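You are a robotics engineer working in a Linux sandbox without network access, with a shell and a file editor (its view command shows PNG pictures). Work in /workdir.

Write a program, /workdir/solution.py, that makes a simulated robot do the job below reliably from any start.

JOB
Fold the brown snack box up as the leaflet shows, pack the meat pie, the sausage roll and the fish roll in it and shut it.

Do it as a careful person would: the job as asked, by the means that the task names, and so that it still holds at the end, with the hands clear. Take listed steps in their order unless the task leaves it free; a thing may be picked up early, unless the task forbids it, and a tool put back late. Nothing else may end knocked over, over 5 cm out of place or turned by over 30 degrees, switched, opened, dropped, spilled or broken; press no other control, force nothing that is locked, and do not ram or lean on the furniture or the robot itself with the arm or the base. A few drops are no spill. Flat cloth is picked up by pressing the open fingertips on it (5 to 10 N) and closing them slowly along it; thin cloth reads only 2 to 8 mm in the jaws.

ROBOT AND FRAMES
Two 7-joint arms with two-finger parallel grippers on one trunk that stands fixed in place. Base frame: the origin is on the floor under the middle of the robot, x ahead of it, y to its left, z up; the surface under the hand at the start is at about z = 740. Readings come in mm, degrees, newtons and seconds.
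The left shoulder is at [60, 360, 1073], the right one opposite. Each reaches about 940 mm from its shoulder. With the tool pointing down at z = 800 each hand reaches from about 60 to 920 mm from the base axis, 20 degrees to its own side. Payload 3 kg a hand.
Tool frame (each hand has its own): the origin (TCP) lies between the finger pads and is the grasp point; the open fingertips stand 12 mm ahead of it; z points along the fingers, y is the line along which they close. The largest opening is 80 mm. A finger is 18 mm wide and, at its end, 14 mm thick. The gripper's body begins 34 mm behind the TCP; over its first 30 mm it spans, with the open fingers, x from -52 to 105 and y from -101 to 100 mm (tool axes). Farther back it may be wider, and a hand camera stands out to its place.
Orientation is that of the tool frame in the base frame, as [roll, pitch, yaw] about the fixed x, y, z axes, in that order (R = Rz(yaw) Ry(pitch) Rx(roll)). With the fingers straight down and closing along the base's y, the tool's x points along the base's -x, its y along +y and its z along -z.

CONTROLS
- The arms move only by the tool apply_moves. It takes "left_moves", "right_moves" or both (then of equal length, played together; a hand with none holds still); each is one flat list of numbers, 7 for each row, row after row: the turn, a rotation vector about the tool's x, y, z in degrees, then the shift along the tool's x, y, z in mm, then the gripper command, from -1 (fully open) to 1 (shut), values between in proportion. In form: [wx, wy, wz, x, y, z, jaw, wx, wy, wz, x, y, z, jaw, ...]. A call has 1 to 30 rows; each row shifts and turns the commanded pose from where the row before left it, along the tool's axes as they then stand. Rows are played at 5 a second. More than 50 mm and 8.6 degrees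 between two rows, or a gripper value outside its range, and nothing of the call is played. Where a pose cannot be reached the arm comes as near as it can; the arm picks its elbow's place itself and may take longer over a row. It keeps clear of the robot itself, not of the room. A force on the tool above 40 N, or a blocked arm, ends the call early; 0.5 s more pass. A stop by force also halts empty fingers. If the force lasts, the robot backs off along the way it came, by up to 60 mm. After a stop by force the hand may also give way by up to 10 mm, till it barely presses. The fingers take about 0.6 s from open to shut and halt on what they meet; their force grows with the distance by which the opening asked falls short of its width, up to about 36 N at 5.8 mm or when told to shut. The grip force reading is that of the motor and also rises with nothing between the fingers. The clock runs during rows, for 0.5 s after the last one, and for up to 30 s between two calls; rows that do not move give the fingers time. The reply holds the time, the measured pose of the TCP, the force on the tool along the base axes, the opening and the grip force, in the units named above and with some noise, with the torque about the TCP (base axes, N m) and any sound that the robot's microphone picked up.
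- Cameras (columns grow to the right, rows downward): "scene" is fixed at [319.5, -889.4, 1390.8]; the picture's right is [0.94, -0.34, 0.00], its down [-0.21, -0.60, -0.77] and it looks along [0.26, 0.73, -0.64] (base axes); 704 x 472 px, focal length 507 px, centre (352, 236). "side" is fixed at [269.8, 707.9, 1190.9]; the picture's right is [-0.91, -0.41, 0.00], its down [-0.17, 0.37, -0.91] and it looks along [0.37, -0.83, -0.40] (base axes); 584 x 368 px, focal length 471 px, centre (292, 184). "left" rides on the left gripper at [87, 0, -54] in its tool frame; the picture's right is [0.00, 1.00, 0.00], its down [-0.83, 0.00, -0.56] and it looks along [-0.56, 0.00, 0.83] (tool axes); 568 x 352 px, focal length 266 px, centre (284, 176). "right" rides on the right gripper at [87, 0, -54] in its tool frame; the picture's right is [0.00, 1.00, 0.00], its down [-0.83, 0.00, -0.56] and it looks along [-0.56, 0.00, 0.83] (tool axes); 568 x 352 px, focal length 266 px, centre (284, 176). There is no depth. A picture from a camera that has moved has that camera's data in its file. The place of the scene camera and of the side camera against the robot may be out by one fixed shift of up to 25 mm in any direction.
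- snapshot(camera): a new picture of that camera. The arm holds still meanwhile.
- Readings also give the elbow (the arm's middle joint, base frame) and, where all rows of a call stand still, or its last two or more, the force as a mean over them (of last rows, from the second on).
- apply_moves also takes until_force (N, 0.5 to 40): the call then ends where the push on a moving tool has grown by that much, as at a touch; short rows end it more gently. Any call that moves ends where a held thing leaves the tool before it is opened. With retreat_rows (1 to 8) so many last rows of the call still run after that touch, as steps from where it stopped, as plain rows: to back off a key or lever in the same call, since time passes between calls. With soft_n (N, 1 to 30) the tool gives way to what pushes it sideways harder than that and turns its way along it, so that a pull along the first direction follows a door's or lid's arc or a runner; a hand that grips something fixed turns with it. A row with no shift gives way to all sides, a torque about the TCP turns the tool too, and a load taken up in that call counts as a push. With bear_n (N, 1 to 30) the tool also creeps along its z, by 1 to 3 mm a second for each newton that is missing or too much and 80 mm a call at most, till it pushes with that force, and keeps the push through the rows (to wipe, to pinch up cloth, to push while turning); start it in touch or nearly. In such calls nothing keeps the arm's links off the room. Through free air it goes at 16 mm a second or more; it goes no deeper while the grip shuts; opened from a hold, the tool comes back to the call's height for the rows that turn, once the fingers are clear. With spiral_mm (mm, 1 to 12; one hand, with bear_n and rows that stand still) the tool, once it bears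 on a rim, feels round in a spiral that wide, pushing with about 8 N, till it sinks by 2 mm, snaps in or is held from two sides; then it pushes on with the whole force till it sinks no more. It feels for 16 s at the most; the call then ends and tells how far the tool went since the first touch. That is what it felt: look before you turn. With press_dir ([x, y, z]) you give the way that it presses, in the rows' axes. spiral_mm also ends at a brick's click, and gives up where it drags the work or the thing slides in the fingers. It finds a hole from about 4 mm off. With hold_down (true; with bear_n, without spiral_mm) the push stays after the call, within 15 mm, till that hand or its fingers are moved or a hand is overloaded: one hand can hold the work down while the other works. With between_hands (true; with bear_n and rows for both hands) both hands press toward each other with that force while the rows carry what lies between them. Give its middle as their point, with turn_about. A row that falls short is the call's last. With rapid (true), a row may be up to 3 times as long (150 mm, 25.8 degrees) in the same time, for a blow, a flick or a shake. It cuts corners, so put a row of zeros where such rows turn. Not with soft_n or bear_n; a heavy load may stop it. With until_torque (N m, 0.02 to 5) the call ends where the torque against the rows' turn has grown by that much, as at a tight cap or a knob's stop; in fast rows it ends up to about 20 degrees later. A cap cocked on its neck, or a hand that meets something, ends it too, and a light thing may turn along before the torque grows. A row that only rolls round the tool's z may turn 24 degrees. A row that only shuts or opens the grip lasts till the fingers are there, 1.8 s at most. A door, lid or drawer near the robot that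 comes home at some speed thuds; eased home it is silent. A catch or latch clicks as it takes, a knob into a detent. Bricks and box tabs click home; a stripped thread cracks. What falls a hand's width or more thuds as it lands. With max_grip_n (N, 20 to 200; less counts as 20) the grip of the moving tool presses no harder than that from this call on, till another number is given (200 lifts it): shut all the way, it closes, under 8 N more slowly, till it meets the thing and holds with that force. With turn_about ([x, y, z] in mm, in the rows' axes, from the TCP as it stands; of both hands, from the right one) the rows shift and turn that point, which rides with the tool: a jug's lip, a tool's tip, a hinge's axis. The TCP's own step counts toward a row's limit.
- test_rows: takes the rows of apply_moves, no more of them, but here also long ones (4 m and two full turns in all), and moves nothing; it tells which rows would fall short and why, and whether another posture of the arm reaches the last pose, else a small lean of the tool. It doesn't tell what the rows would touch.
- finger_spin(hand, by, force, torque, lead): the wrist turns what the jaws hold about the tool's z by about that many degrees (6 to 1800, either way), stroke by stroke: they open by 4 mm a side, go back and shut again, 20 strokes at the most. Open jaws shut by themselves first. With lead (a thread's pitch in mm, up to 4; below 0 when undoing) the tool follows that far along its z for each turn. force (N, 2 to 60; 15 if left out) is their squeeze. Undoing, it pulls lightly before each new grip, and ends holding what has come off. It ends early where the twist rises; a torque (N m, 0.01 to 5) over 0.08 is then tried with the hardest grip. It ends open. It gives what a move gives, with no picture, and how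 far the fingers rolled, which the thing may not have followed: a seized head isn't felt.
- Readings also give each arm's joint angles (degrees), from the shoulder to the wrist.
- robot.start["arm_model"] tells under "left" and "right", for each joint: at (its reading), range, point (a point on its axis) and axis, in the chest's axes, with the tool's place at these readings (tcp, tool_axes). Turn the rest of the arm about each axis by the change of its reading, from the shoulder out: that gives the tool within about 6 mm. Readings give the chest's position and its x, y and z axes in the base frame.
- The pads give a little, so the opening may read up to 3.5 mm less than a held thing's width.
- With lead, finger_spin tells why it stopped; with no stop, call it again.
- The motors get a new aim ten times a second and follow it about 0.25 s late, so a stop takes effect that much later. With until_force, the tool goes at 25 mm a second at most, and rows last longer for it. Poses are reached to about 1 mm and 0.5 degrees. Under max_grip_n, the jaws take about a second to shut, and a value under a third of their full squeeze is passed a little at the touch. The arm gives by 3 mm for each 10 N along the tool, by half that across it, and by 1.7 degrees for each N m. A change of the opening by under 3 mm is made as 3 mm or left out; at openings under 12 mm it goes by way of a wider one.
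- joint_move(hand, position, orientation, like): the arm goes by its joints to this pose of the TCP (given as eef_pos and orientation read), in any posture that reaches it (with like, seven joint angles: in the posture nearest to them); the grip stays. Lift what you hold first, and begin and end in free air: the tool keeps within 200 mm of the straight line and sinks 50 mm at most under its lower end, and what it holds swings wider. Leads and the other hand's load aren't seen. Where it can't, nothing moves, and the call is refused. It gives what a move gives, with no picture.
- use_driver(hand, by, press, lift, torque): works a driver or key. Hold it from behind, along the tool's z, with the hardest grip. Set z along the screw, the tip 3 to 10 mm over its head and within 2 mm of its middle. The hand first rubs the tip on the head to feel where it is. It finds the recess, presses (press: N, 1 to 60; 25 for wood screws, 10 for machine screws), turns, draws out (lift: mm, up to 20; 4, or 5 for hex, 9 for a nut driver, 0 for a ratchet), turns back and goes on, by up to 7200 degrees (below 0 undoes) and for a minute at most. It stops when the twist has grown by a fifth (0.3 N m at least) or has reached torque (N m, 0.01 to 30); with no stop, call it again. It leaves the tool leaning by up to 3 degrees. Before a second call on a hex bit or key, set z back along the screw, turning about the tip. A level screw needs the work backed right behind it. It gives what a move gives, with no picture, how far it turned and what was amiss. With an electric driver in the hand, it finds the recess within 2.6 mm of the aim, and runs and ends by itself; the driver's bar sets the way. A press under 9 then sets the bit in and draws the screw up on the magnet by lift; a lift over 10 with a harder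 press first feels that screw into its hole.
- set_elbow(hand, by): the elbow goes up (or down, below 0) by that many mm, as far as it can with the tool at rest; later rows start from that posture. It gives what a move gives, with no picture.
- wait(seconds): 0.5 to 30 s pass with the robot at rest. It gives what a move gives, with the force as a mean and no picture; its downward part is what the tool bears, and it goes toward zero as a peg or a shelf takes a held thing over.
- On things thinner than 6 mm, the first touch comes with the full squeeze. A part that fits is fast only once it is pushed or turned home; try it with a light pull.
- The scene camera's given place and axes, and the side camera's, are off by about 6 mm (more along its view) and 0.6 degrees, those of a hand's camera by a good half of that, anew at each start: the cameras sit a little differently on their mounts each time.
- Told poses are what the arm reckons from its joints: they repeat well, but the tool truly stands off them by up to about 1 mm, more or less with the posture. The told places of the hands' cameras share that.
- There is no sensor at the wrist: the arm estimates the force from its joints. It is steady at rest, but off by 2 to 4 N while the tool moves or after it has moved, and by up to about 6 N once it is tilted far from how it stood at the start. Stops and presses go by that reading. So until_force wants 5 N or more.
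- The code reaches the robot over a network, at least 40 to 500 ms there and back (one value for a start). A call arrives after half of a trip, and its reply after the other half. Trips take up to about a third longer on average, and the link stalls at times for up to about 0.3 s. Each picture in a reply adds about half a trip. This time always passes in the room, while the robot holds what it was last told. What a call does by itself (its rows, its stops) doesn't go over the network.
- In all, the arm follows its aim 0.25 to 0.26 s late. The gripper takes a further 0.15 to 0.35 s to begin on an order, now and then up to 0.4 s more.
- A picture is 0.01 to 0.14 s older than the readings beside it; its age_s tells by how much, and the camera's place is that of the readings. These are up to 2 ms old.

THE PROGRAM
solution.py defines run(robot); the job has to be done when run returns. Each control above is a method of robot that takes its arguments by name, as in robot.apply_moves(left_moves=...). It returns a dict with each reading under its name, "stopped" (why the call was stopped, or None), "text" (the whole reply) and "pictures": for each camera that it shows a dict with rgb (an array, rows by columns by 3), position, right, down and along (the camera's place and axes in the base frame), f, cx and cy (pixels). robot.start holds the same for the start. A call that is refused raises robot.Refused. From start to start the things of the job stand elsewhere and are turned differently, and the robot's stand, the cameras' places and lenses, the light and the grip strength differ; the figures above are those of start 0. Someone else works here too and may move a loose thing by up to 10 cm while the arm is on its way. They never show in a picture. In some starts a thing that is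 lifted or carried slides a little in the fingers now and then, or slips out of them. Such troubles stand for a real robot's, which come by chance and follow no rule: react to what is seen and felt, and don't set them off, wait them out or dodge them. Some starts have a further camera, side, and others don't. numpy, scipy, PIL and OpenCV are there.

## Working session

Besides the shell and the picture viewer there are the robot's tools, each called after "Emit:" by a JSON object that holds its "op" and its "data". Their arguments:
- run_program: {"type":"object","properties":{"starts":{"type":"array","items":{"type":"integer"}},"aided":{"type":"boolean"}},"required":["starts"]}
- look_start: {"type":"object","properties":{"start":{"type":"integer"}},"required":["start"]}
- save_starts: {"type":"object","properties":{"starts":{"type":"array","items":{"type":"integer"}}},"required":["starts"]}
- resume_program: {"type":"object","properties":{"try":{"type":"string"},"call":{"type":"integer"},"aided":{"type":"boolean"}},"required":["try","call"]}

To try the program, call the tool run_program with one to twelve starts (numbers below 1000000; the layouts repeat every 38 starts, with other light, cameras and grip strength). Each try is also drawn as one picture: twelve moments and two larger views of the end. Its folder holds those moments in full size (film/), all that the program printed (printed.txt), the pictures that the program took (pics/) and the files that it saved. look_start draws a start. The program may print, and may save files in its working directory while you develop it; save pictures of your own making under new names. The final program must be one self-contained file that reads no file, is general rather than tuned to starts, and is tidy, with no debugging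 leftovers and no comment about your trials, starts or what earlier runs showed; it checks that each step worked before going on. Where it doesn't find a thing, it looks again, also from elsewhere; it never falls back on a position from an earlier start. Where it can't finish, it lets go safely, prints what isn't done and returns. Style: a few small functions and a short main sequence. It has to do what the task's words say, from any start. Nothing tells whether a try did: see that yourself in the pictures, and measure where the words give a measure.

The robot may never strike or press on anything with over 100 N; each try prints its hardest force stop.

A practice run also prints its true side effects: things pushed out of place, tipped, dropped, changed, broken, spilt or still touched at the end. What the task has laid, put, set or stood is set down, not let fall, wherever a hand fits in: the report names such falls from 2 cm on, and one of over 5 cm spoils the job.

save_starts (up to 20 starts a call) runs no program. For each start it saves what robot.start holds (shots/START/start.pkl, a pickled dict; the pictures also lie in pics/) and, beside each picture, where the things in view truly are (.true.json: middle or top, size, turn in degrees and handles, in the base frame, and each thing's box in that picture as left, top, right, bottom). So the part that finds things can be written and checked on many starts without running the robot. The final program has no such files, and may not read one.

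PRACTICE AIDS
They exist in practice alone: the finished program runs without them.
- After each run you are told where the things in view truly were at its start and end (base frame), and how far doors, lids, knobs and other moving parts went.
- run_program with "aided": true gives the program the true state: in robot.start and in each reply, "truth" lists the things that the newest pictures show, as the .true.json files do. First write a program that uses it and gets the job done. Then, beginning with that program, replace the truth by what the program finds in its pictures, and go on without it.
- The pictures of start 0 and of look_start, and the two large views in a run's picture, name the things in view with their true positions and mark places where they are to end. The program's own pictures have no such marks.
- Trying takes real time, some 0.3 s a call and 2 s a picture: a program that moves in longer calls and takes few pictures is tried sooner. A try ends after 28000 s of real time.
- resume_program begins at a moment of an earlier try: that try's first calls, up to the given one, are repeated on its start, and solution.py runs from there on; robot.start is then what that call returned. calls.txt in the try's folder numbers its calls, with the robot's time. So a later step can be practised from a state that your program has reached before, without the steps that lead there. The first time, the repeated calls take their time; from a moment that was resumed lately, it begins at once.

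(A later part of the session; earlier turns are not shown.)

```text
truly, at the start (base frame, mm): brown snack box middle [640.0, -184.0, 741.0], turned 176.0 degrees; meat pie middle [544.0, 131.0, 753.0], turned 65.0 degrees; brown snack box inside top [640.0, -186.0, 743.0], turned 176.0 degrees; sausage roll middle [818.0, 57.0, 753.0], turned -96.0 degrees; fish roll middle [671.0, 144.0, 752.0], turned 16.0 degrees; brown snack box right side middle [523.0, -176.0, 741.0], turned to 0.0 degrees (shut 90.0, open 0.0); brown snack box right back ear middle [514.0, -298.0, 741.0], turned to 0.0 degrees (shut 90.0, open 0.0); brown snack box back wall middle [632.0, -307.0, 741.0], turned to -0.0 degrees (shut 90.0, open 0.0); brown snack box right front ear middle [531.0, -54.0, 741.0], turned to -0.0 degrees (shut 90.0, open 0.0); brown snack box right lid wing middle [515.0, -421.0, 741.0], turned to 0.0 degrees (shut 90.0, open 0.0); brown snack box lid middle [623.0, -425.0, 741.0], turned to 0.0 degrees (shut 90.0, open 0.0); brown snack box front wall middle [649.0, -61.0, 741.0], turned to -0.0 degrees (shut 90.0, open 0.0); brown snack box wall top middle [651.0, -31.0, 741.0], turned to -0.0 degrees (shut 90.0, open 0.0); brown snack box inner wall middle [653.0, -2.0, 741.0], turned to -0.0 degrees (shut 90.0, open 0.0); brown snack box left side middle [758.0, -193.0, 741.0], turned to 0.0 degrees (shut 90.0, open 0.0); brown snack box left back ear middle [749.0, -315.0, 741.0], turned to 0.0 degrees (shut 90.0, open 0.0)
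truly, at the end (base frame, mm): brown snack box middle [529.0, -22.0, 741.0], turned -180.0 degrees; meat pie middle [494.0, -3.0, 756.0], turned 91.0 degrees; brown snack box inside top [529.0, -24.0, 743.0], turned -180.0 degrees; sausage roll middle [573.0, 1.0, 756.0], turned -90.0 degrees; fish roll middle [537.0, -83.0, 755.0], turned 0.0 degrees; brown snack box wall top middle [529.0, 71.0, 795.0], turned to 88.1 degrees (shut 90.0, open 0.0); brown snack box right front ear middle [467.0, 71.0, 768.0], turned to 89.6 degrees (shut 90.0, open 0.0); brown snack box front wall middle [529.0, 75.0, 768.0], turned to 89.5 degrees (shut 90.0, open 0.0); brown snack box inner wall middle [529.0, 68.0, 769.0], turned to 91.8 degrees (shut 90.0, open 0.0); brown snack box lid flap middle [529.0, 64.0, 767.0], turned to 85.8 degrees (shut 90.0, open 0.0); brown snack box right side middle [438.0, -23.0, 768.0], turned to 90.0 degrees (shut 90.0, open 0.0); brown snack box right lid wing middle [443.0, -26.0, 771.0], turned to 92.6 degrees (shut 90.0, open 0.0); brown snack box lid middle [529.0, -29.0, 792.0], turned to 93.5 degrees (shut 90.0, open 0.0); brown snack box left front ear middle [591.0, 72.0, 768.0], turned to 89.6 degrees (shut 90.0, open 0.0); brown snack box back wall middle [530.0, -119.0, 768.0], turned to 88.4 degrees (shut 90.0, open 0.0); brown snack box left back ear middle [592.0, -112.0, 768.0], turned to 95.3 degrees (shut 90.0, open 0.0)
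truly, parts that move: brown snack box right side turns from 90 (shut) to 0 (open) degrees: 0 at the start, 0 to 154.7 on the way, 90 at the end; brown snack box right back ear turns from 90 (shut) to 0 (open) degrees: 0 at the start, -58 to 168.5 on the way, 95.5 at the end; brown snack box back wall turns from 90 (shut) to 0 (open) degrees: -0 at the start, -5.3 to 90.7 on the way, 88.4 at the end; brown snack box right front ear turns from 90 (shut) to 0 (open) degrees: -0 at the start, -58 to 143.7 on the way, 89.6 at the end; brown snack box right lid wing turns from 90 (shut) to 0 (open) degrees: 0 at the start, 0 to 162.8 on the way, 92.6 at the end; brown snack box lid turns from 90 (shut) to 0 (open) degrees: 0 at the start, -1.8 to 93.5 on the way, 93.5 at the end; brown snack box front wall turns from 90 (shut) to 0 (open) degrees: -0 at the start, -0.1 to 90.8 on the way, 89.5 at the end; brown snack box wall top turns from 90 (shut) to 0 (open) degrees: -0 at the start, -0.1 to 142.5 on the way, 88.1 at the end
Could not fold up the near side: the near side stands at -2 degrees.
Could not fold up the near side: the near side stands at 3 degrees.
The box is folded, packed and shut.

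start 130: the program ran to its end; ended at 1133 s after 481 calls; force stops 1, the hardest at 40 N; side effects: none; picture: runs/134_start130/film.png
truly, at the start (base frame, mm): brown snack box middle [600.0, -291.0, 741.0], turned 178.0 degrees; meat pie middle [760.0, 27.0, 753.0], turned -25.0 degrees; brown snack box inside top [600.0, -292.0, 743.0], turned 178.0 degrees; sausage roll middle [566.0, 8.0, 753.0], turned -50.0 degrees; fish roll middle [707.0, 197.0, 752.0], turned -75.0 degrees; brown snack box back wall middle [595.0, -414.0, 741.0], turned to -0.0 degrees (shut 90.0, open 0.0); brown snack box left side middle [718.0, -295.0, 741.0], turned to 0.0 degrees (shut 90.0, open 0.0); brown snack box left back ear middle [713.0, -418.0, 741.0], turned to 0.0 degrees (shut 90.0, open 0.0); brown snack box right side middle [482.0, -286.0, 741.0], turned to 0.0 degrees (shut 90.0, open 0.0); brown snack box right back ear middle [477.0, -408.0, 741.0], turned to 0.0 degrees (shut 90.0, open 0.0); brown snack box front wall middle [605.0, -167.0, 741.0], turned to -0.0 degrees (shut 90.0, open 0.0); brown snack box lid middle [590.0, -532.0, 741.0], turned to 0.0 degrees (shut 90.0, open 0.0); brown snack box wall top middle [606.0, -138.0, 741.0], turned to -0.0 degrees (shut 90.0, open 0.0); brown snack box left front ear middle [723.0, -173.0, 741.0], turned to -0.0 degrees (shut 90.0, open 0.0); brown snack box left lid wing middle [698.0, -540.0, 741.0], turned to 0.0 degrees (shut 90.0, open 0.0); brown snack box right front ear middle [487.0, -163.0, 741.0], turned to -0.0 degrees (shut 90.0, open 0.0)
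truly, at the end (base frame, mm): brown snack box middle [532.0, -22.0, 741.0], turned -180.0 degrees; meat pie middle [499.0, -1.0, 756.0], turned -90.0 degrees; brown snack box inside top [532.0, -24.0, 743.0], turned -180.0 degrees; sausage roll middle [572.0, 0.0, 756.0], turned -89.0 degrees; fish roll middle [541.0, -80.0, 755.0], turned 1.0 degrees; brown snack box wall top middle [531.0, 71.0, 795.0], turned to 85.5 degrees (shut 90.0, open 0.0); brown snack box right front ear middle [469.0, 71.0, 768.0], turned to 89.6 degrees (shut 90.0, open 0.0); brown snack box front wall middle [531.0, 74.0, 768.0], turned to 89.5 degrees (shut 90.0, open 0.0); brown snack box inner wall middle [531.0, 67.0, 769.0], turned to 94.0 degrees (shut 90.0, open 0.0); brown snack box lid flap middle [531.0, 63.0, 767.0], turned to 86.1 degrees (shut 90.0, open 0.0); brown snack box right side middle [440.0, -23.0, 768.0], turned to 90.0 degrees (shut 90.0, open 0.0); brown snack box right lid wing middle [446.0, -27.0, 771.0], turned to 91.7 degrees (shut 90.0, open 0.0); brown snack box lid middle [532.0, -29.0, 792.0], turned to 93.5 degrees (shut 90.0, open 0.0); brown snack box left front ear middle [594.0, 71.0, 768.0], turned to 89.6 degrees (shut 90.0, open 0.0); brown snack box back wall middle [532.0, -120.0, 768.0], turned to 88.1 degrees (shut 90.0, open 0.0); brown snack box left back ear middle [595.0, -114.0, 768.0], turned to 92.9 degrees (shut 90.0, open 0.0)
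truly, parts that move: brown snack box back wall turns from 90 (shut) to 0 (open) degrees: -0 at the start, -5.8 to 90.7 on the way, 88.1 at the end; brown snack box left side turns from 90 (shut) to 0 (open) degrees: 0 at the start, 0 to 155.3 on the way, 89.7 at the end; brown snack box left back ear turns from 90 (shut) to 0 (open) degrees: 0 at the start, -55.4 to 166.5 on the way, 92.9 at the end; brown snack box right side turns from 90 (shut) to 0 (open) degrees: 0 at the start, 0 to 155.4 on the way, 90 at the end; brown snack box right back ear turns from 90 (shut) to 0 (open) degrees: 0 at the start, -60.5 to 170.2 on the way, 93 at the end; brown snack box front wall turns from 90 (shut) to 0 (open) degrees: -0 at the start, -0.5 to 90.7 on the way, 89.5 at the end; brown snack box lid turns from 90 (shut) to 0 (open) degrees: 0 at the start, -1.9 to 93.5 on the way, 93.5 at the end; brown snack box wall top turns from 90 (shut) to 0 (open) degrees: -0 at the start, -0 to 142.3 on the way, 85.5 at the end
Could not pack the sausage roll: stopped in row 7 (left hand): the force on the tool passed its limit at 40 N (the readings are from after the stop); the commanded pose is now the measured one.
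The box is folded, packed and shut.

start 142: the program ran to its end; ended at 1073 s after 474 calls; force stops 0; side effects: none; picture: runs/134_start142/film.png
truly, at the start (base frame, mm): brown snack box middle [732.0, -231.0, 741.0], turned 179.0 degrees; meat pie middle [587.0, 101.0, 753.0], turned 97.0 degrees; brown snack box inside top [732.0, -233.0, 743.0], turned 179.0 degrees; sausage roll middle [857.0, 64.0, 753.0], turned -128.0 degrees; fish roll middle [722.0, 290.0, 752.0], turned 75.0 degrees; brown snack box right side middle [614.0, -230.0, 741.0], turned to 0.0 degrees (shut 90.0, open 0.0); brown snack box right back ear middle [613.0, -352.0, 741.0], turned to 0.0 degrees (shut 90.0, open 0.0); brown snack box back wall middle [731.0, -354.0, 741.0], turned to -0.0 degrees (shut 90.0, open 0.0); brown snack box right front ear middle [615.0, -107.0, 741.0], turned to -0.0 degrees (shut 90.0, open 0.0); brown snack box right lid wing middle [621.0, -475.0, 741.0], turned to 0.0 degrees (shut 90.0, open 0.0); brown snack box front wall middle [733.0, -108.0, 741.0], turned to -0.0 degrees (shut 90.0, open 0.0); brown snack box lid middle [729.0, -472.0, 741.0], turned to 0.0 degrees (shut 90.0, open 0.0); brown snack box wall top middle [734.0, -78.0, 741.0], turned to -0.0 degrees (shut 90.0, open 0.0); brown snack box left side middle [850.0, -232.0, 741.0], turned to 0.0 degrees (shut 90.0, open 0.0); brown snack box inner wall middle [734.0, -49.0, 741.0], turned to -0.0 degrees (shut 90.0, open 0.0); brown snack box left back ear middle [849.0, -355.0, 741.0], turned to 0.0 degrees (shut 90.0, open 0.0)
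truly, at the end (base frame, mm): brown snack box middle [576.0, -20.0, 741.0], turned -179.0 degrees; meat pie middle [540.0, -2.0, 756.0], turned 90.0 degrees; brown snack box inside top [576.0, -22.0, 743.0], turned -179.0 degrees; sausage roll middle [619.0, 1.0, 756.0], turned -90.0 degrees; fish roll middle [586.0, -81.0, 755.0], turned -180.0 degrees; brown snack box wall top middle [575.0, 73.0, 795.0], turned to 85.2 degrees (shut 90.0, open 0.0); brown snack box right front ear middle [513.0, 72.0, 768.0], turned to 89.6 degrees (shut 90.0, open 0.0); brown snack box front wall middle [575.0, 76.0, 768.0], turned to 89.5 degrees (shut 90.0, open 0.0); brown snack box inner wall middle [575.0, 70.0, 769.0], turned to 95.2 degrees (shut 90.0, open 0.0); brown snack box lid flap middle [575.0, 66.0, 768.0], turned to 85.4 degrees (shut 90.0, open 0.0); brown snack box right lid wing middle [491.0, -25.0, 771.0], turned to 94.4 degrees (shut 90.0, open 0.0); brown snack box right side middle [485.0, -21.0, 768.0], turned to 90.0 degrees (shut 90.0, open 0.0); brown snack box lid middle [576.0, -27.0, 792.0], turned to 93.1 degrees (shut 90.0, open 0.0); brown snack box left front ear middle [638.0, 74.0, 768.0], turned to 89.6 degrees (shut 90.0, open 0.0); brown snack box back wall middle [577.0, -118.0, 768.0], turned to 88.4 degrees (shut 90.0, open 0.0); brown snack box left back ear middle [640.0, -110.0, 768.0], turned to 95.3 degrees (shut 90.0, open 0.0)
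truly, parts that move: brown snack box right side turns from 90 (shut) to 0 (open) degrees: 0 at the start, 0 to 158.1 on the way, 90 at the end; brown snack box right back ear turns from 90 (shut) to 0 (open) degrees: 0 at the start, -68.9 to 168.7 on the way, 95.7 at the end; brown snack box back wall turns from 90 (shut) to 0 (open) degrees: -0 at the start, -4.5 to 90.7 on the way, 88.4 at the end; brown snack box right front ear turns from 90 (shut) to 0 (open) degrees: -0 at the start, -68.9 to 144.2 on the way, 89.6 at the end; brown snack box right lid wing turns from 90 (shut) to 0 (open) degrees: 0 at the start, 0 to 165.5 on the way, 94.4 at the end; brown snack box front wall turns from 90 (shut) to 0 (open) degrees: -0 at the start, -0.1 to 90.6 on the way, 89.5 at the end; brown snack box lid turns from 90 (shut) to 0 (open) degrees: 0 at the start, -1.8 to 93.1 on the way, 93.1 at the end; brown snack box wall top turns from 90 (shut) to 0 (open) degrees: -0 at the start, -0.1 to 145.2 on the way, 85.2 at the end
Could not roll the inner wall over: the tabs do not click in.
The box is folded, packed and shut.

start 145: the program ran to its end; ended at 933 s after 402 calls; force stops 0; side effects: none; picture: runs/134_start145/film.png
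truly, at the start (base frame, mm): brown snack box middle [652.0, -130.0, 741.0], turned 179.0 degrees; meat pie middle [750.0, 295.0, 753.0], turned 159.0 degrees; brown snack box inside top [652.0, -132.0, 743.0], turned 179.0 degrees; sausage roll middle [712.0, 181.0, 753.0], turned -138.0 degrees; fish roll middle [858.0, 128.0, 752.0], turned -159.0 degrees; brown snack box back wall middle [649.0, -253.0, 741.0], turned to -0.0 degrees (shut 90.0, open 0.0); brown snack box right back ear middle [531.0, -250.0, 741.0], turned to 0.0 degrees (shut 90.0, open 0.0); brown snack box right side middle [533.0, -128.0, 741.0], turned to -0.0 degrees (shut 90.0, open 0.0); brown snack box left back ear middle [767.0, -255.0, 741.0], turned to 0.0 degrees (shut 90.0, open 0.0); brown snack box lid middle [647.0, -371.0, 741.0], turned to 0.0 degrees (shut 90.0, open 0.0); brown snack box left side middle [770.0, -132.0, 741.0], turned to 0.0 degrees (shut 90.0, open 0.0); brown snack box right lid wing middle [539.0, -373.0, 741.0], turned to 0.0 degrees (shut 90.0, open 0.0); brown snack box left lid wing middle [755.0, -377.0, 741.0], turned to 0.0 degrees (shut 90.0, open 0.0); brown snack box front wall middle [654.0, -7.0, 741.0], turned to -0.0 degrees (shut 90.0, open 0.0); brown snack box right front ear middle [536.0, -5.0, 741.0], turned to -0.0 degrees (shut 90.0, open 0.0); brown snack box wall top middle [654.0, 23.0, 741.0], turned to -0.0 degrees (shut 90.0, open 0.0)
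truly, at the end (base frame, mm): brown snack box middle [633.0, -22.0, 741.0], turned 180.0 degrees; meat pie middle [598.0, -2.0, 756.0], turned 90.0 degrees; brown snack box inside top [633.0, -23.0, 743.0], turned 180.0 degrees; sausage roll middle [676.0, 0.0, 756.0], turned 89.0 degrees; fish roll middle [644.0, -82.0, 755.0], turned 180.0 degrees; brown snack box wall top middle [633.0, 72.0, 795.0], turned to 85.7 degrees (shut 90.0, open 0.0); brown snack box right front ear middle [571.0, 72.0, 768.0], turned to 89.6 degrees (shut 90.0, open 0.0); brown snack box front wall middle [633.0, 75.0, 768.0], turned to 89.5 degrees (shut 90.0, open 0.0); brown snack box inner wall middle [633.0, 68.0, 769.0], turned to 94.3 degrees (shut 90.0, open 0.0); brown snack box lid flap middle [633.0, 64.0, 767.0], turned to 84.8 degrees (shut 90.0, open 0.0); brown snack box right side middle [541.0, -22.0, 768.0], turned to 89.7 degrees (shut 90.0, open 0.0); brown snack box right lid wing middle [547.0, -26.0, 771.0], turned to 92.9 degrees (shut 90.0, open 0.0); brown snack box lid middle [633.0, -29.0, 792.0], turned to 94.0 degrees (shut 90.0, open 0.0); brown snack box left front ear middle [695.0, 72.0, 768.0], turned to 89.6 degrees (shut 90.0, open 0.0); brown snack box back wall middle [633.0, -119.0, 768.0], turned to 87.8 degrees (shut 90.0, open 0.0); brown snack box left back ear middle [695.0, -115.0, 768.0], turned to 90.0 degrees (shut 90.0, open 0.0)
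truly, parts that move: brown snack box back wall turns from 90 (shut) to 0 (open) degrees: -0 at the start, -8 to 90.6 on the way, 87.8 at the end; brown snack box right back ear turns from 90 (shut) to 0 (open) degrees: 0 at the start, -58.1 to 168.9 on the way, 89.9 at the end; brown snack box right side turns from 90 (shut) to 0 (open) degrees: -0 at the start, -0 to 154.7 on the way, 89.7 at the end; brown snack box left back ear turns from 90 (shut) to 0 (open) degrees: 0 at the start, -56 to 165.5 on the way, 90 at the end; brown snack box lid turns from 90 (shut) to 0 (open) degrees: 0 at the start, -1.9 to 94 on the way, 94 at the end; brown snack box left side turns from 90 (shut) to 0 (open) degrees: 0 at the start, 0 to 155 on the way, 90 at the end; brown snack box right lid wing turns from 90 (shut) to 0 (open) degrees: 0 at the start, 0 to 162.9 on the way, 92.9 at the end; brown snack box left lid wing turns from 90 (shut) to 0 (open) degrees: 0 at the start, 0 to 156.2 on the way, 90.1 at the end
The box is folded, packed and shut.
```

```bash
cd /workdir; cp -r src dev/src_bak_134 2>/dev/null; cp solution.py dev/solution_134.py; ls -la solution.py; ls -d runs/134_*; wc -l solution.py; md5sum solution.py
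```

```text
-rw-r--r-- 1 agent agent 56464 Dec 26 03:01 solution.py
runs/134_start108
runs/134_start109
runs/134_start110
runs/134_start111
runs/134_start112
runs/134_start113
runs/134_start114
runs/134_start115
runs/134_start120
runs/134_start130
runs/134_start142
runs/134_start145
1223 solution.py
d91bb545c7bb4833bebffd139b94399a  solution.py
```

```bash
cd /workdir; ls runs/134_start130; cat runs/134_start130/printed.txt; echo ----; cat runs/134_start120/printed.txt; echo ----; cat runs/134_start111/printed.txt; echo ---; cat runs/134_start142/printed.txt
```

```text
calls.txt
film
film.png
pics
printed.txt
solution.py
Could not pack the sausage roll: stopped in row 7 (left hand): the force on the tool passed its limit at 40 N (the readings are from after the stop); the commanded pose is now the measured one.
The box is folded, packed and shut.
----
Could not fold up the near side: the near side stands at -2 degrees.
Could not fold up the near side: the near side stands at 3 degrees.
The box is folded, packed and shut.
----
Could not roll the inner wall over: the tabs do not click in.
The box is folded, packed and shut.
---
Could not roll the inner wall over: the tabs do not click in.
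The box is folded, packed and shut.
```

View /workdir/runs/134_start130/film.png

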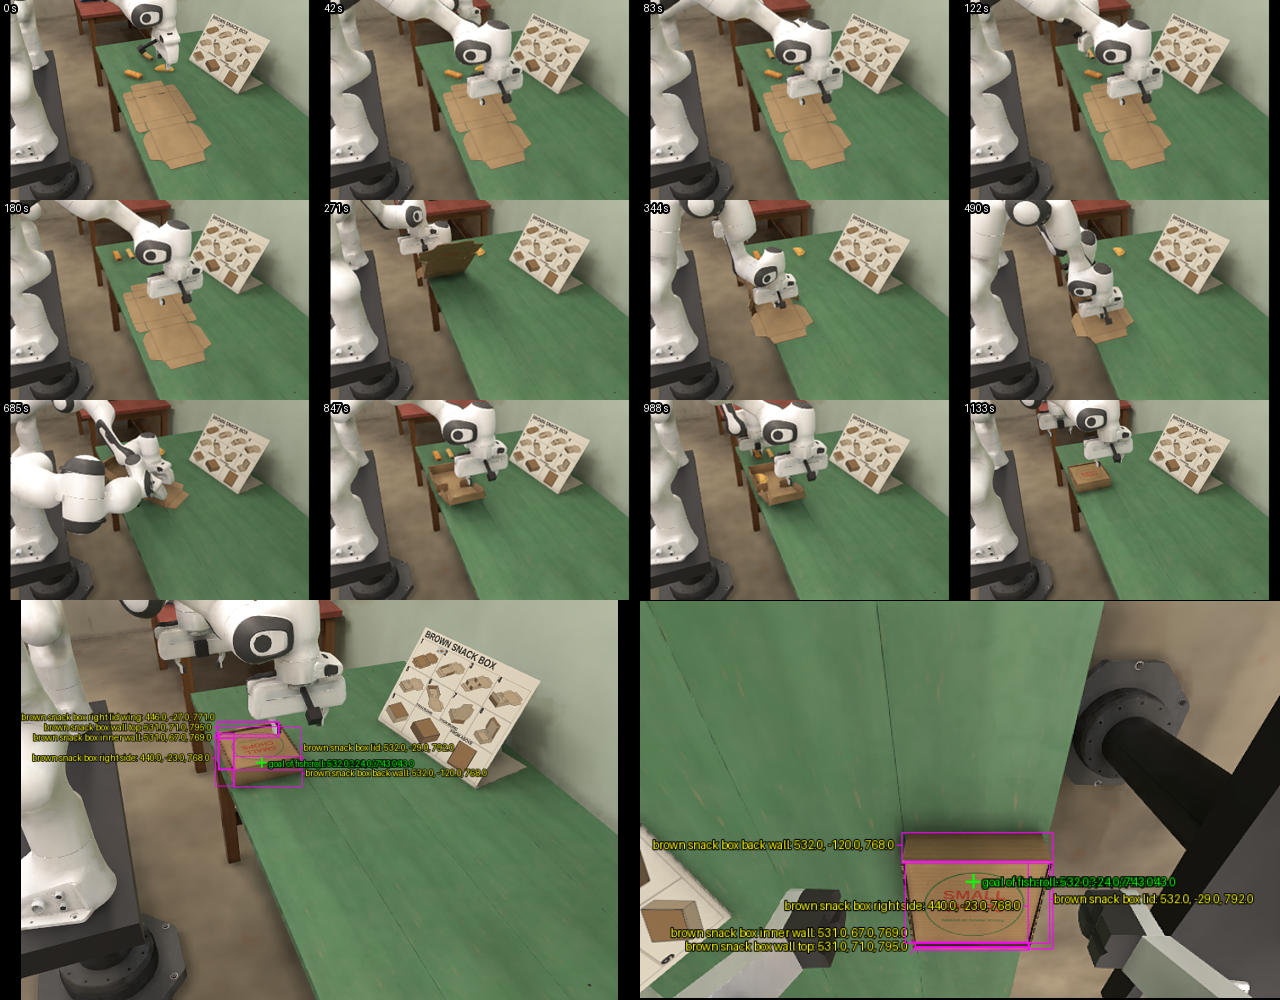

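```bash
cd /workdir; sed -n 1,420p solution.py
```

```text
"""Fold the snack box, pack the three pastries in it and shut it.

Lengths are in mm and angles in degrees; z is the height over the table. Most poses are given in the box's frame:
its origin is the middle of the box's floor, y points to the front wall and x to the side wall far from the robot.
"""
import contextlib
import re
from collections import Counter, namedtuple
from functools import partial

import cv2
import numpy as np
from scipy import ndimage, optimize
from scipy.spatial.transform import Rotation

TABLE = np.array([0, 0, 740.])
SHOULDER = {'left': np.array([60, 360]), 'right': np.array([60, -360])}
HANDS = tuple(SHOULDER)
HALF = 1.35  # half the card's thickness


class Failed(Exception):
    """A move or a search did not work out."""


def turn(x=0., y=0., z=0.):
    return cv2.Rodrigues(np.radians([x, y, z]))[0]


def unit(angle):
    return np.array([np.cos(np.radians(angle)), np.sin(np.radians(angle))])


def placed(points, frame):
    """Points of the plane, given in a frame (x, y, angle), in the base frame."""
    return np.asarray(points) @ turn(z=frame[2])[:2, :2].T + frame[:2]


def blank():
    """The cut card. Each panel has a parent, a crease (a point of it and the way across it) and an outline."""
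    def whole(half):
        return half + [(-x, y) for x, y in half[::-1]]
    panels = {
        'floor': (None, None, whole([(91.5, 96.5), (91.5, -96.6)])),
        'front wall': ('floor', (0, 96.5, 90), whole([(91.5, 96.5), (91.5, 149.5)])),
        'inner wall': ('front wall', (0, 149.5, 90), whole([(88.5, 149.5), (86, 209), (68, 209), (66, 212), (35, 212),
                                                            (33, 209)])),
        'back wall': ('floor', (0, -96.6, -90), whole([(90, -96.6), (90, -149.6)])),
        'lid': ('back wall', (0, -149.6, -90), whole([(87.1, -149.6), (87.1, -332.6)])),
        'flap': ('lid', (0, -332.6, -90), whole([(81, -332.6), (71, -377)]))}
    for name, s in (('near', -1), ('far', 1)):
        side = [(91.5, 93.2), (144.7, 93.2), (144.7, -93.2), (91.5, -93.2)]
        wing = [(87.1, -155), (100, -159), (112.5, -170), (123, -186), (132, -206), (132, -308), (87.1, -325)]
        panels[name + ' side'] = ('floor', (91.5 * s, 0, 90 - 90 * s), np.multiply(side, (s, 1)))
        panels[name + ' wing'] = ('lid', (87.1 * s, 0, 90 - 90 * s), np.multiply(wing, (s, 1)))
        for end, e, tip in (('front', 1, 154.3), ('back', -1, 152.6)):
            ear = [(93.5, 93.2), (93.5, tip), (132, tip), (142.7, tip - 19), (142.7, 93.2)]
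            panels[f'{name} {end} ear'] = (name + ' side', (0, 93.2 * e, 90 * e), np.multiply(ear, (s, e)))
    return panels


PANELS = blank()
CREASES = list(PANELS)[1:]


# ---------------------------------------------------------------- seeing

class View:
    """A hand camera's picture, sorted into green table and warm-coloured things on it."""

    def __init__(self, hand, picture, mount):
        self.hand, self.picture, self.mount = hand, picture, mount
        self.rgb = picture['rgb'].astype(np.float32)
        smooth = cv2.GaussianBlur(self.rgb, (0, 0), 1)
        red, green, blue = np.moveaxis(smooth / (smooth.sum(2, keepdims=True) + 12), 2, 0)
        tints = (green - red)[(green - red > 0.03) & (green - blue > 0.07)]
        least = min(0.05, 0.45 * np.median(tints)) if tints.size else 0.05  # in reddish light the table is less green
        self.green = ndimage.binary_opening((green - red > least) & (green - blue > 0.05), iterations=2)
        self.warm = (red - green > 0.03) & (red - blue > 0.11)
        self.table = np.zeros(self.green.shape, np.uint8)
        if self.green.any():
            cv2.fillConvexPoly(self.table, cv2.convexHull(cv2.findNonZero(self.green.astype(np.uint8))), 1)
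        self.votes = (self.warm * self.table - 1. * self.green).astype(np.float32)

    def camera(self):
        axes = np.array([self.picture[k] for k in ('right', 'down', 'along')], float).T
        return axes @ turn(*self.mount[3:]), self.picture['position'] - TABLE + axes @ self.mount[:3]

    def project(self, points):
        axes, place = self.camera()
        p, c = (points - place) @ axes, self.picture
        return p[..., :2] * c['f'] / np.maximum(p[..., 2:], 20) + (c['cx'] - 0.5, c['cy'] - 0.5)

    def ground(self, pixels, z):
        """Where the rays of these pixels meet the height z."""
        axes, place = self.camera()
        c = self.picture
        rays = np.insert((pixels - (c['cx'] - 0.5, c['cy'] - 0.5)) / c['f'], 2, 1, axis=-1) @ axes.T
        return place[:2] + rays[..., :2] * (z - place[2]) / rays[..., 2:]

    def cover(self, outlines):
        mask = np.zeros(self.green.shape, np.uint8)
        for outline in outlines:
            cv2.fillPoly(mask, [np.round(16 * self.project(outline)).astype(np.int32)], 1, shift=4)
        return mask


def sample(image, pixels):
    return ndimage.map_coordinates(image, [pixels[..., 1], pixels[..., 0]], np.float32, order=1)


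def panel_frames(state):
    """Each panel's axes and origin, for a state made of the box's x, y, angle and the angles of its creases."""
    frames = {'floor': (turn(z=state[2]), np.array([state[0], state[1], HALF]))}
    for name, angle in zip(CREASES, state[3:]):
        parent, (x, y, way), _ = PANELS[name]
        axes, origin = frames[parent]
        fold = turn(*unit(way - 90) * angle)
        frames[name] = axes @ fold, origin + axes @ ((x, y, 0) - fold @ (x, y, 0))
    return frames


def outlines(state):
    return [PANELS[name][2] @ axes[:, :2].T + origin for name, (axes, origin) in panel_frames(state).items()]


def rim():
    """Points along all panels' edges: the panel's number, the point, the way along the edge and the way out."""
    rows = []
    for k, (_, _, outline) in enumerate(PANELS.values()):
        outline = np.array(outline, float)
        sense = np.sign(cv2.contourArea(outline.astype(np.float32), True))
        for a, b in zip(outline, np.roll(outline, -1, 0)):
            length = np.linalg.norm(b - a)
            dx, dy = (b - a) / length
            rows += [(k, *(a + s * np.array([dx, dy])), dx, dy, sense * dy, -sense * dx)
                     for s in np.arange(4, length - 3, 7)]
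    rows = np.array(rows)
    return rows[:, 0].astype(int), rows[:, 1:3], rows[:, 3:5], rows[:, 5:]


RIM = rim()


def rim_points(state):
    """The rim in the base frame: points, ways along, ways out and the panels' normals."""
    axes, origins = (np.array(part)[RIM[0]] for part in zip(*panel_frames(state).values()))
    points, along, out = (np.einsum('nij,nj->ni', axes[:, :, :2], part) for part in RIM[1:])
    return points + origins, along, out, axes[:, :, 2]


def match_edges(view, state, reach):
    """Find the card's border with the table near each rim point that the model shows against the table."""
    points, along, out, normals = rim_points(state)
    pixels = view.project(points)
    across = (view.project(points + along) - pixels)[:, ::-1] * (1, -1)
    across /= np.linalg.norm(across, axis=1, keepdims=True) + 1e-9
    across *= np.sign(((view.project(points + out) - pixels) * across).sum(1, keepdims=True))
    faces = HALF * normals * np.sign(((view.project(points + normals) - pixels) * across).sum(1, keepdims=True))
    pixels = view.project(points + faces)
    free = sample(view.cover(outlines(state)), pixels + 3 * across) < 0.1
    steps = np.arange(-reach - 3, reach + 3.1, 0.5)
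    line = pixels[:, None] + steps[:, None] * across[:, None]
    tint = sample(view.rgb[..., 1] - view.rgb[..., 0], line)
    fits = (sample(view.warm, line[:, :-12]) > 0.9) & (sample(view.green, line[:, 12:]) > 0.9)
    fits &= (tint[:, 5:-7] < 0) & (tint[:, 7:-5] > 0)
    cost = np.where(fits, np.abs(steps[6:-6]), np.inf)
    found = np.flatnonzero(free & np.isfinite(cost.min(1)))
    first = cost[found].argmin(1)
    window = tint[found[:, None], first[:, None] + np.arange(13)]
    inside, outside = window[:, :2].mean(1, keepdims=True), window[:, -2:].mean(1, keepdims=True)
    shift = steps[first] - 0.25 + 0.5 * ((outside - window) / (outside - inside + 1e-6)).clip(0, 1).sum(1)
    return found, faces[found], across[found], pixels[found] + shift[:, None] * across[found]


def fit_edges(views, state, slack, calibrate=False):
    """Refine the state (and the cameras' mounts) on the card's borders. Returns it and how many points agree."""
    mounts = list({view.hand: view.mount for view in views}.values()) if calibrate else []
    prior = np.concatenate([state, *mounts])
    slack = np.concatenate([slack] + [(5, 5, 10, 0.6, 0.6, 0.6)] * len(mounts))

    def misses(values):
        for k, mount in enumerate(mounts):
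            mount[:] = values[len(state) + 6 * k:][:6]
        points = rim_points(values[:len(state)])[0]
        return np.concatenate([((view.project(points[found] + faces) - seen) * across).sum(1)
                               for view, (found, faces, across, seen) in zip(views, matches)])

    values = prior.copy()
    for reach in (14, 10, 6, 4, 3, 3):
        matches = [match_edges(view, values[:len(state)], reach) for view in views]
        miss = misses(values)
        slopes = np.array([misses(values + 0.05 * step) - miss for step in np.eye(len(values))]).T / 0.05
        change = np.zeros(len(values))
        for _ in range(4):
            weighted = slopes.T / (1 + ((miss + slopes @ change) * 4 / reach) ** 2)
            change = np.linalg.solve(weighted @ slopes + np.diag(slack ** -2.),
                                     (prior - values) / slack ** 2 - weighted @ miss)
        values += change
        miss = misses(values)
    return values[:len(state)], int((np.abs(miss) < 1).sum())


def overlap(views, state):
    shapes = outlines(state)
    return sum(float((view.votes * view.cover(shapes)).sum()) for view in views)


def settle(views, state):
    """Shift and turn the model till it covers the most card and the least table."""
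    best = overlap(views, state)
    for size in (24, 12, 6, 3):
        steps = np.eye(3, len(state)) * [[size], [size], [size / 4]]
        while True:
            score, trial = max(((overlap(views, state + step), state + step) for step in (*steps, *-steps)),
                               key=lambda pair: pair[0])
            if score <= best:
                break
            best, state = score, trial
    return state


def search(views, state):
    """Try the model everywhere on the table."""
    grid = np.mgrid[400:860:20, -400:200:20].reshape(2, -1).T
    results = []
    for angle in range(-60, 61, 6):
        points, _, out, _ = rim_points(np.r_[0, 0, angle, state[3:]])
        inner = (points - 14 * out)[::6] + np.insert(grid, 2, 0, axis=1)[:, None]
        scores = sum(sample(view.votes, view.project(inner)).sum(1) for view in views)
        results.append((scores.max(), *grid[scores.argmax()], angle))
    trials = [settle(views, np.r_[pose, state[3:]]) for _, *pose in sorted(results)[-3:]]
    return max(trials, key=lambda trial: overlap(views, trial))


Blob = namedtuple('Blob', 'place width slenderness')  # a place is x, y and the way of the thing's length


def blobs(view, state):
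    """The pastry-like things in a view: warm ones on the table, and on the box those yellower than its card."""
    box = view.cover(outlines(state)) > 0
    yellow = cv2.GaussianBlur(view.rgb[..., 0] - view.rgb[..., 2], (0, 0), 1)
    card = np.median(yellow[box & view.warm]) if (box & view.warm).any() else 0
    near_box = ndimage.binary_dilation(box, iterations=4)
    mask = ndimage.binary_fill_holes(view.warm & np.where(near_box, yellow > 1.45 * card, view.table > 0))
    labels, _ = ndimage.label(ndimage.binary_opening(mask, iterations=2))
    found = []
    for k in np.flatnonzero(np.bincount(labels.ravel())[1:] > 80) + 1:
        blob = labels == k
        ring = ndimage.binary_dilation(blob, iterations=6) & ~ndimage.binary_dilation(blob, iterations=3)
        middle, (length, width), way = cv2.minAreaRect(view.ground(np.argwhere(blob)[:, ::-1], 12).astype(np.float32))
        if width > length:
            length, width, way = width, length, way + 90
        if (view.green | near_box)[ring].mean() > 0.5 and 80 < length < 160 and 20 < width < 85:
            found.append(Blob(np.array([*middle, (way + 135) % 180 - 135]), width, length / width))
    return found


# ---------------------------------------------------------------- moving

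DOWN = np.diag([-1., 1, -1])
BASE = np.zeros(3)
ELBOW_OUT = 28  # the third joint's angle that keeps the forearms clear of each other


def pose(x, y, z, yaw, rx=0., ry=0., gap=0.):
    """The middle of the fingertips, the hand's turn about the vertical, its lean about x and y, and its opening."""
    return np.array([x, y, z, yaw, rx, ry, gap], float)


def axes_of(p):
    return turn(p[4], p[5]) @ turn(z=p[3]) @ DOWN


def tcp_of(p):
    return p[:3] + TABLE - 12 * axes_of(p)[:, 2]


def in_base(p, frame):
    return np.r_[placed(p[:2], frame), p[2], p[3] + frame[2], placed(p[4:6], (0, 0, frame[2])), p[6]]


def moved(p, x=0, y=0, z=0, back=0, gap=None):
    return np.r_[p[:3] + (x, y, z) - back * axes_of(p)[:, 2], p[3:6], p[6] if gap is None else gap]


def level(p, z):
    """The pose with the lowest corner of its fingertips at the height z."""
    return moved(p, z=z - p[2] + np.abs(axes_of(p)[2, :2]) @ (9, 14 + p[6] / 2))


def tipped(p, pivot, tilt, share=1.):
    """The pose swung about a level axis; the hand's own lean follows by this share."""
    return np.r_[pivot + turn(*tilt) @ (p[:3] - pivot), p[3], p[4:6] + share * np.asarray(tilt), p[6]]


def row(start, end):
    axes = axes_of(start)
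    spin = Rotation.from_matrix(axes.T @ axes_of(end)).as_rotvec(degrees=True)
    return [*spin, *axes.T @ (tcp_of(end) - tcp_of(start)), np.clip(1 - end[6] / 40, -1, 1)]


class Arms:
    """Plays ways made of poses. `aim` holds both hands' commanded poses, in the base frame."""

    def __init__(self, robot):
        self.robot, self.reading, self.clicks = robot, robot.start, 0
        self.aim = np.array([pose(0, 0, 0, 0, gap=80)] * 2)
        self.aim = self.measured()

    def measured(self):
        poses = self.aim.copy()
        for hand, p in zip(HANDS, poses):
            axes = Rotation.from_euler('xyz', self.reading[hand + '_orientation'], degrees=True).as_matrix()
            p[:3] = self.reading[hand + '_eef_pos'] + 12 * axes[:, 2] - TABLE
            x, y, z = axes[:, 2]
            p[4:6] = np.degrees(np.arctan2(np.hypot(x, y), -z)) * np.array([y, -x]) / (np.hypot(x, y) + 1e-9)
            x, y, _ = turn(p[4], p[5]).T @ -axes[:, 0]
            p[3] += (np.degrees(np.arctan2(y, x)) - p[3] + 180) % 360 - 180
        return poses

    def split(self, goals, step):
        """Cut the way from the aim through the goals into rows."""
        path, last = [], self.aim
        for goal in goals:
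            change = goal - last
            need = max(np.linalg.norm(change[:, :3], axis=1).max() / step,
                       np.linalg.norm(change[:, 3:6], axis=1).max() / 8, 1)
            rows = np.linspace(last, goal, int(np.ceil(need - 1e-6)) + 1)[1:]
            rows[:, :, 6] = goal[:, 6]
            path += list(rows)
            last = goal
        return path

    def play(self, path, **guard):
        poses = np.array([self.aim] + path)
        moves = {hand + '_moves': [float(v) for a, b in zip(poses[:-1, k], poses[1:, k]) for v in row(a, b)]
                 for k, hand in enumerate(HANDS)}
        self.reading, self.aim = self.robot.apply_moves(**moves, **guard), path[-1]
        self.clicks += self.reading['text'].count('click')
        stop = self.reading['stopped'] or re.search('hand out of reach.*', self.reading['text'])
        if stop:
            self.aim = self.measured()
        return stop and (stop if isinstance(stop, str) else stop.group())

    def go(self, frame, left=(), right=(), step=40, **guard):
        """Move both hands together through their poses. Returns False where the guard ended the move at a touch."""
        ways = [[in_base(p, frame) for p in way] or [aim] for way, aim in zip((left, right), self.aim)]
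        goals = [np.array([way[min(k, len(way) - 1)] for way in ways]) for k in range(max(map(len, ways)))]
        path, restarts = self.split(goals, step), 0
        # Jaws that settle on something report a lost hold, and a hand that only holds the card down may feel a jolt.
        passing = ['held thing'] + [f'({hand} hand): the force' for hand, way in zip(HANDS, (left, right)) if not way]
        while path:
            stop = self.play(path[:30], **guard)
            if not stop:
                path = path[30:]
            elif any(reason in stop for reason in passing) and restarts < 6:
                path = self.split(path[int(re.search(r'row (\d+)', stop).group(1)) - 1:], step)
                restarts += 1 if 'held thing' in stop else 3
            elif guard and 'reach' not in stop:
                return False
            else:
                raise Failed(stop)
        return True

    def swing(self, hand, frame, p, posture=None):
        """Go by the joints, to come out in this posture, or else in the usual one with the elbow a little outward."""
        k, p = HANDS.index(hand), in_base(p, frame)
        if posture is None:
            x, y = p[:2] - SHOULDER[hand]
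            side = 2 * k - 1
            bearing, stoop = np.degrees(np.arctan2(side * y, x)), 0.16 * (np.hypot(x, y) - 480)
            posture = bearing - ELBOW_OUT, stoop, ELBOW_OUT, 135 - stoop, -stoop / 2, 50, bearing - side * p[3]
        orientation = Rotation.from_matrix(axes_of(p)).as_euler('xyz', degrees=True)
        self.reading = self.robot.joint_move(hand=hand, position=tcp_of(p).tolist(), orientation=orientation.tolist(),
                                             like=[float(v) for v in posture])
        self.aim[k, :6] = p[:6]
        self.aim = self.measured()

    def rise(self, z):
        self.go(BASE, *([moved(p, z=max(z - p[2], 0))] for p in self.aim))


class Section:
    """An upright plane across a crease: u runs from (x, y) along `way`, and the hand leans that way."""

    def __init__(self, x, y, way, yaw, length=0., offset=9):
        self.origin, self.way, self.yaw, self.length, self.offset = np.array([x, y]), way, yaw, length, offset

    def at(self, u, z, lean, offset=None, gap=0):
        """The pose whose fingertips have their middle `offset` further out than the point (u, z)."""
        du, dz = unit(-lean) * (self.offset if offset is None else offset)
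        return pose(*self.origin + (u + du) * unit(self.way), z + dz, self.yaw, *lean * unit(self.way + 90), gap)

    def on(self, angle, lean=25, bite=10):
        """The side of the fingers against the panel folded to `angle`, their tips `bite` in from its edge."""
        edge = self.length * unit(angle) + HALF * unit(angle - 90) + (0, HALF)
        return self.at(*edge - bite * unit(max(angle, 90 - lean)), lean)


# ---------------------------------------------------------------- keeping track of the box

HOME = {'left': pose(-100, 150, 220, -90, gap=80), 'right': pose(20, -280, 250, 90, gap=80)}
OVERVIEW = pose(410, 230, 380, 0, gap=80), pose(410, -230, 380, 0, gap=80)


def stretch(hand, p):
    """The distance from the shoulder to the wrist."""
    return np.linalg.norm(p[:3] - 219 * axes_of(p)[:, 2] - (*SHOULDER[hand], 333))


def within_reach(hand, p, reach=740):
    out = p[:2] - SHOULDER[hand]
    return moved(p, *out * min(reach / np.linalg.norm(out) - 1, 0))


class Cell(Arms):
    """The arms and what their cameras have found out: the table's edge, and the box's place and creases."""

    def __init__(self, robot):
```

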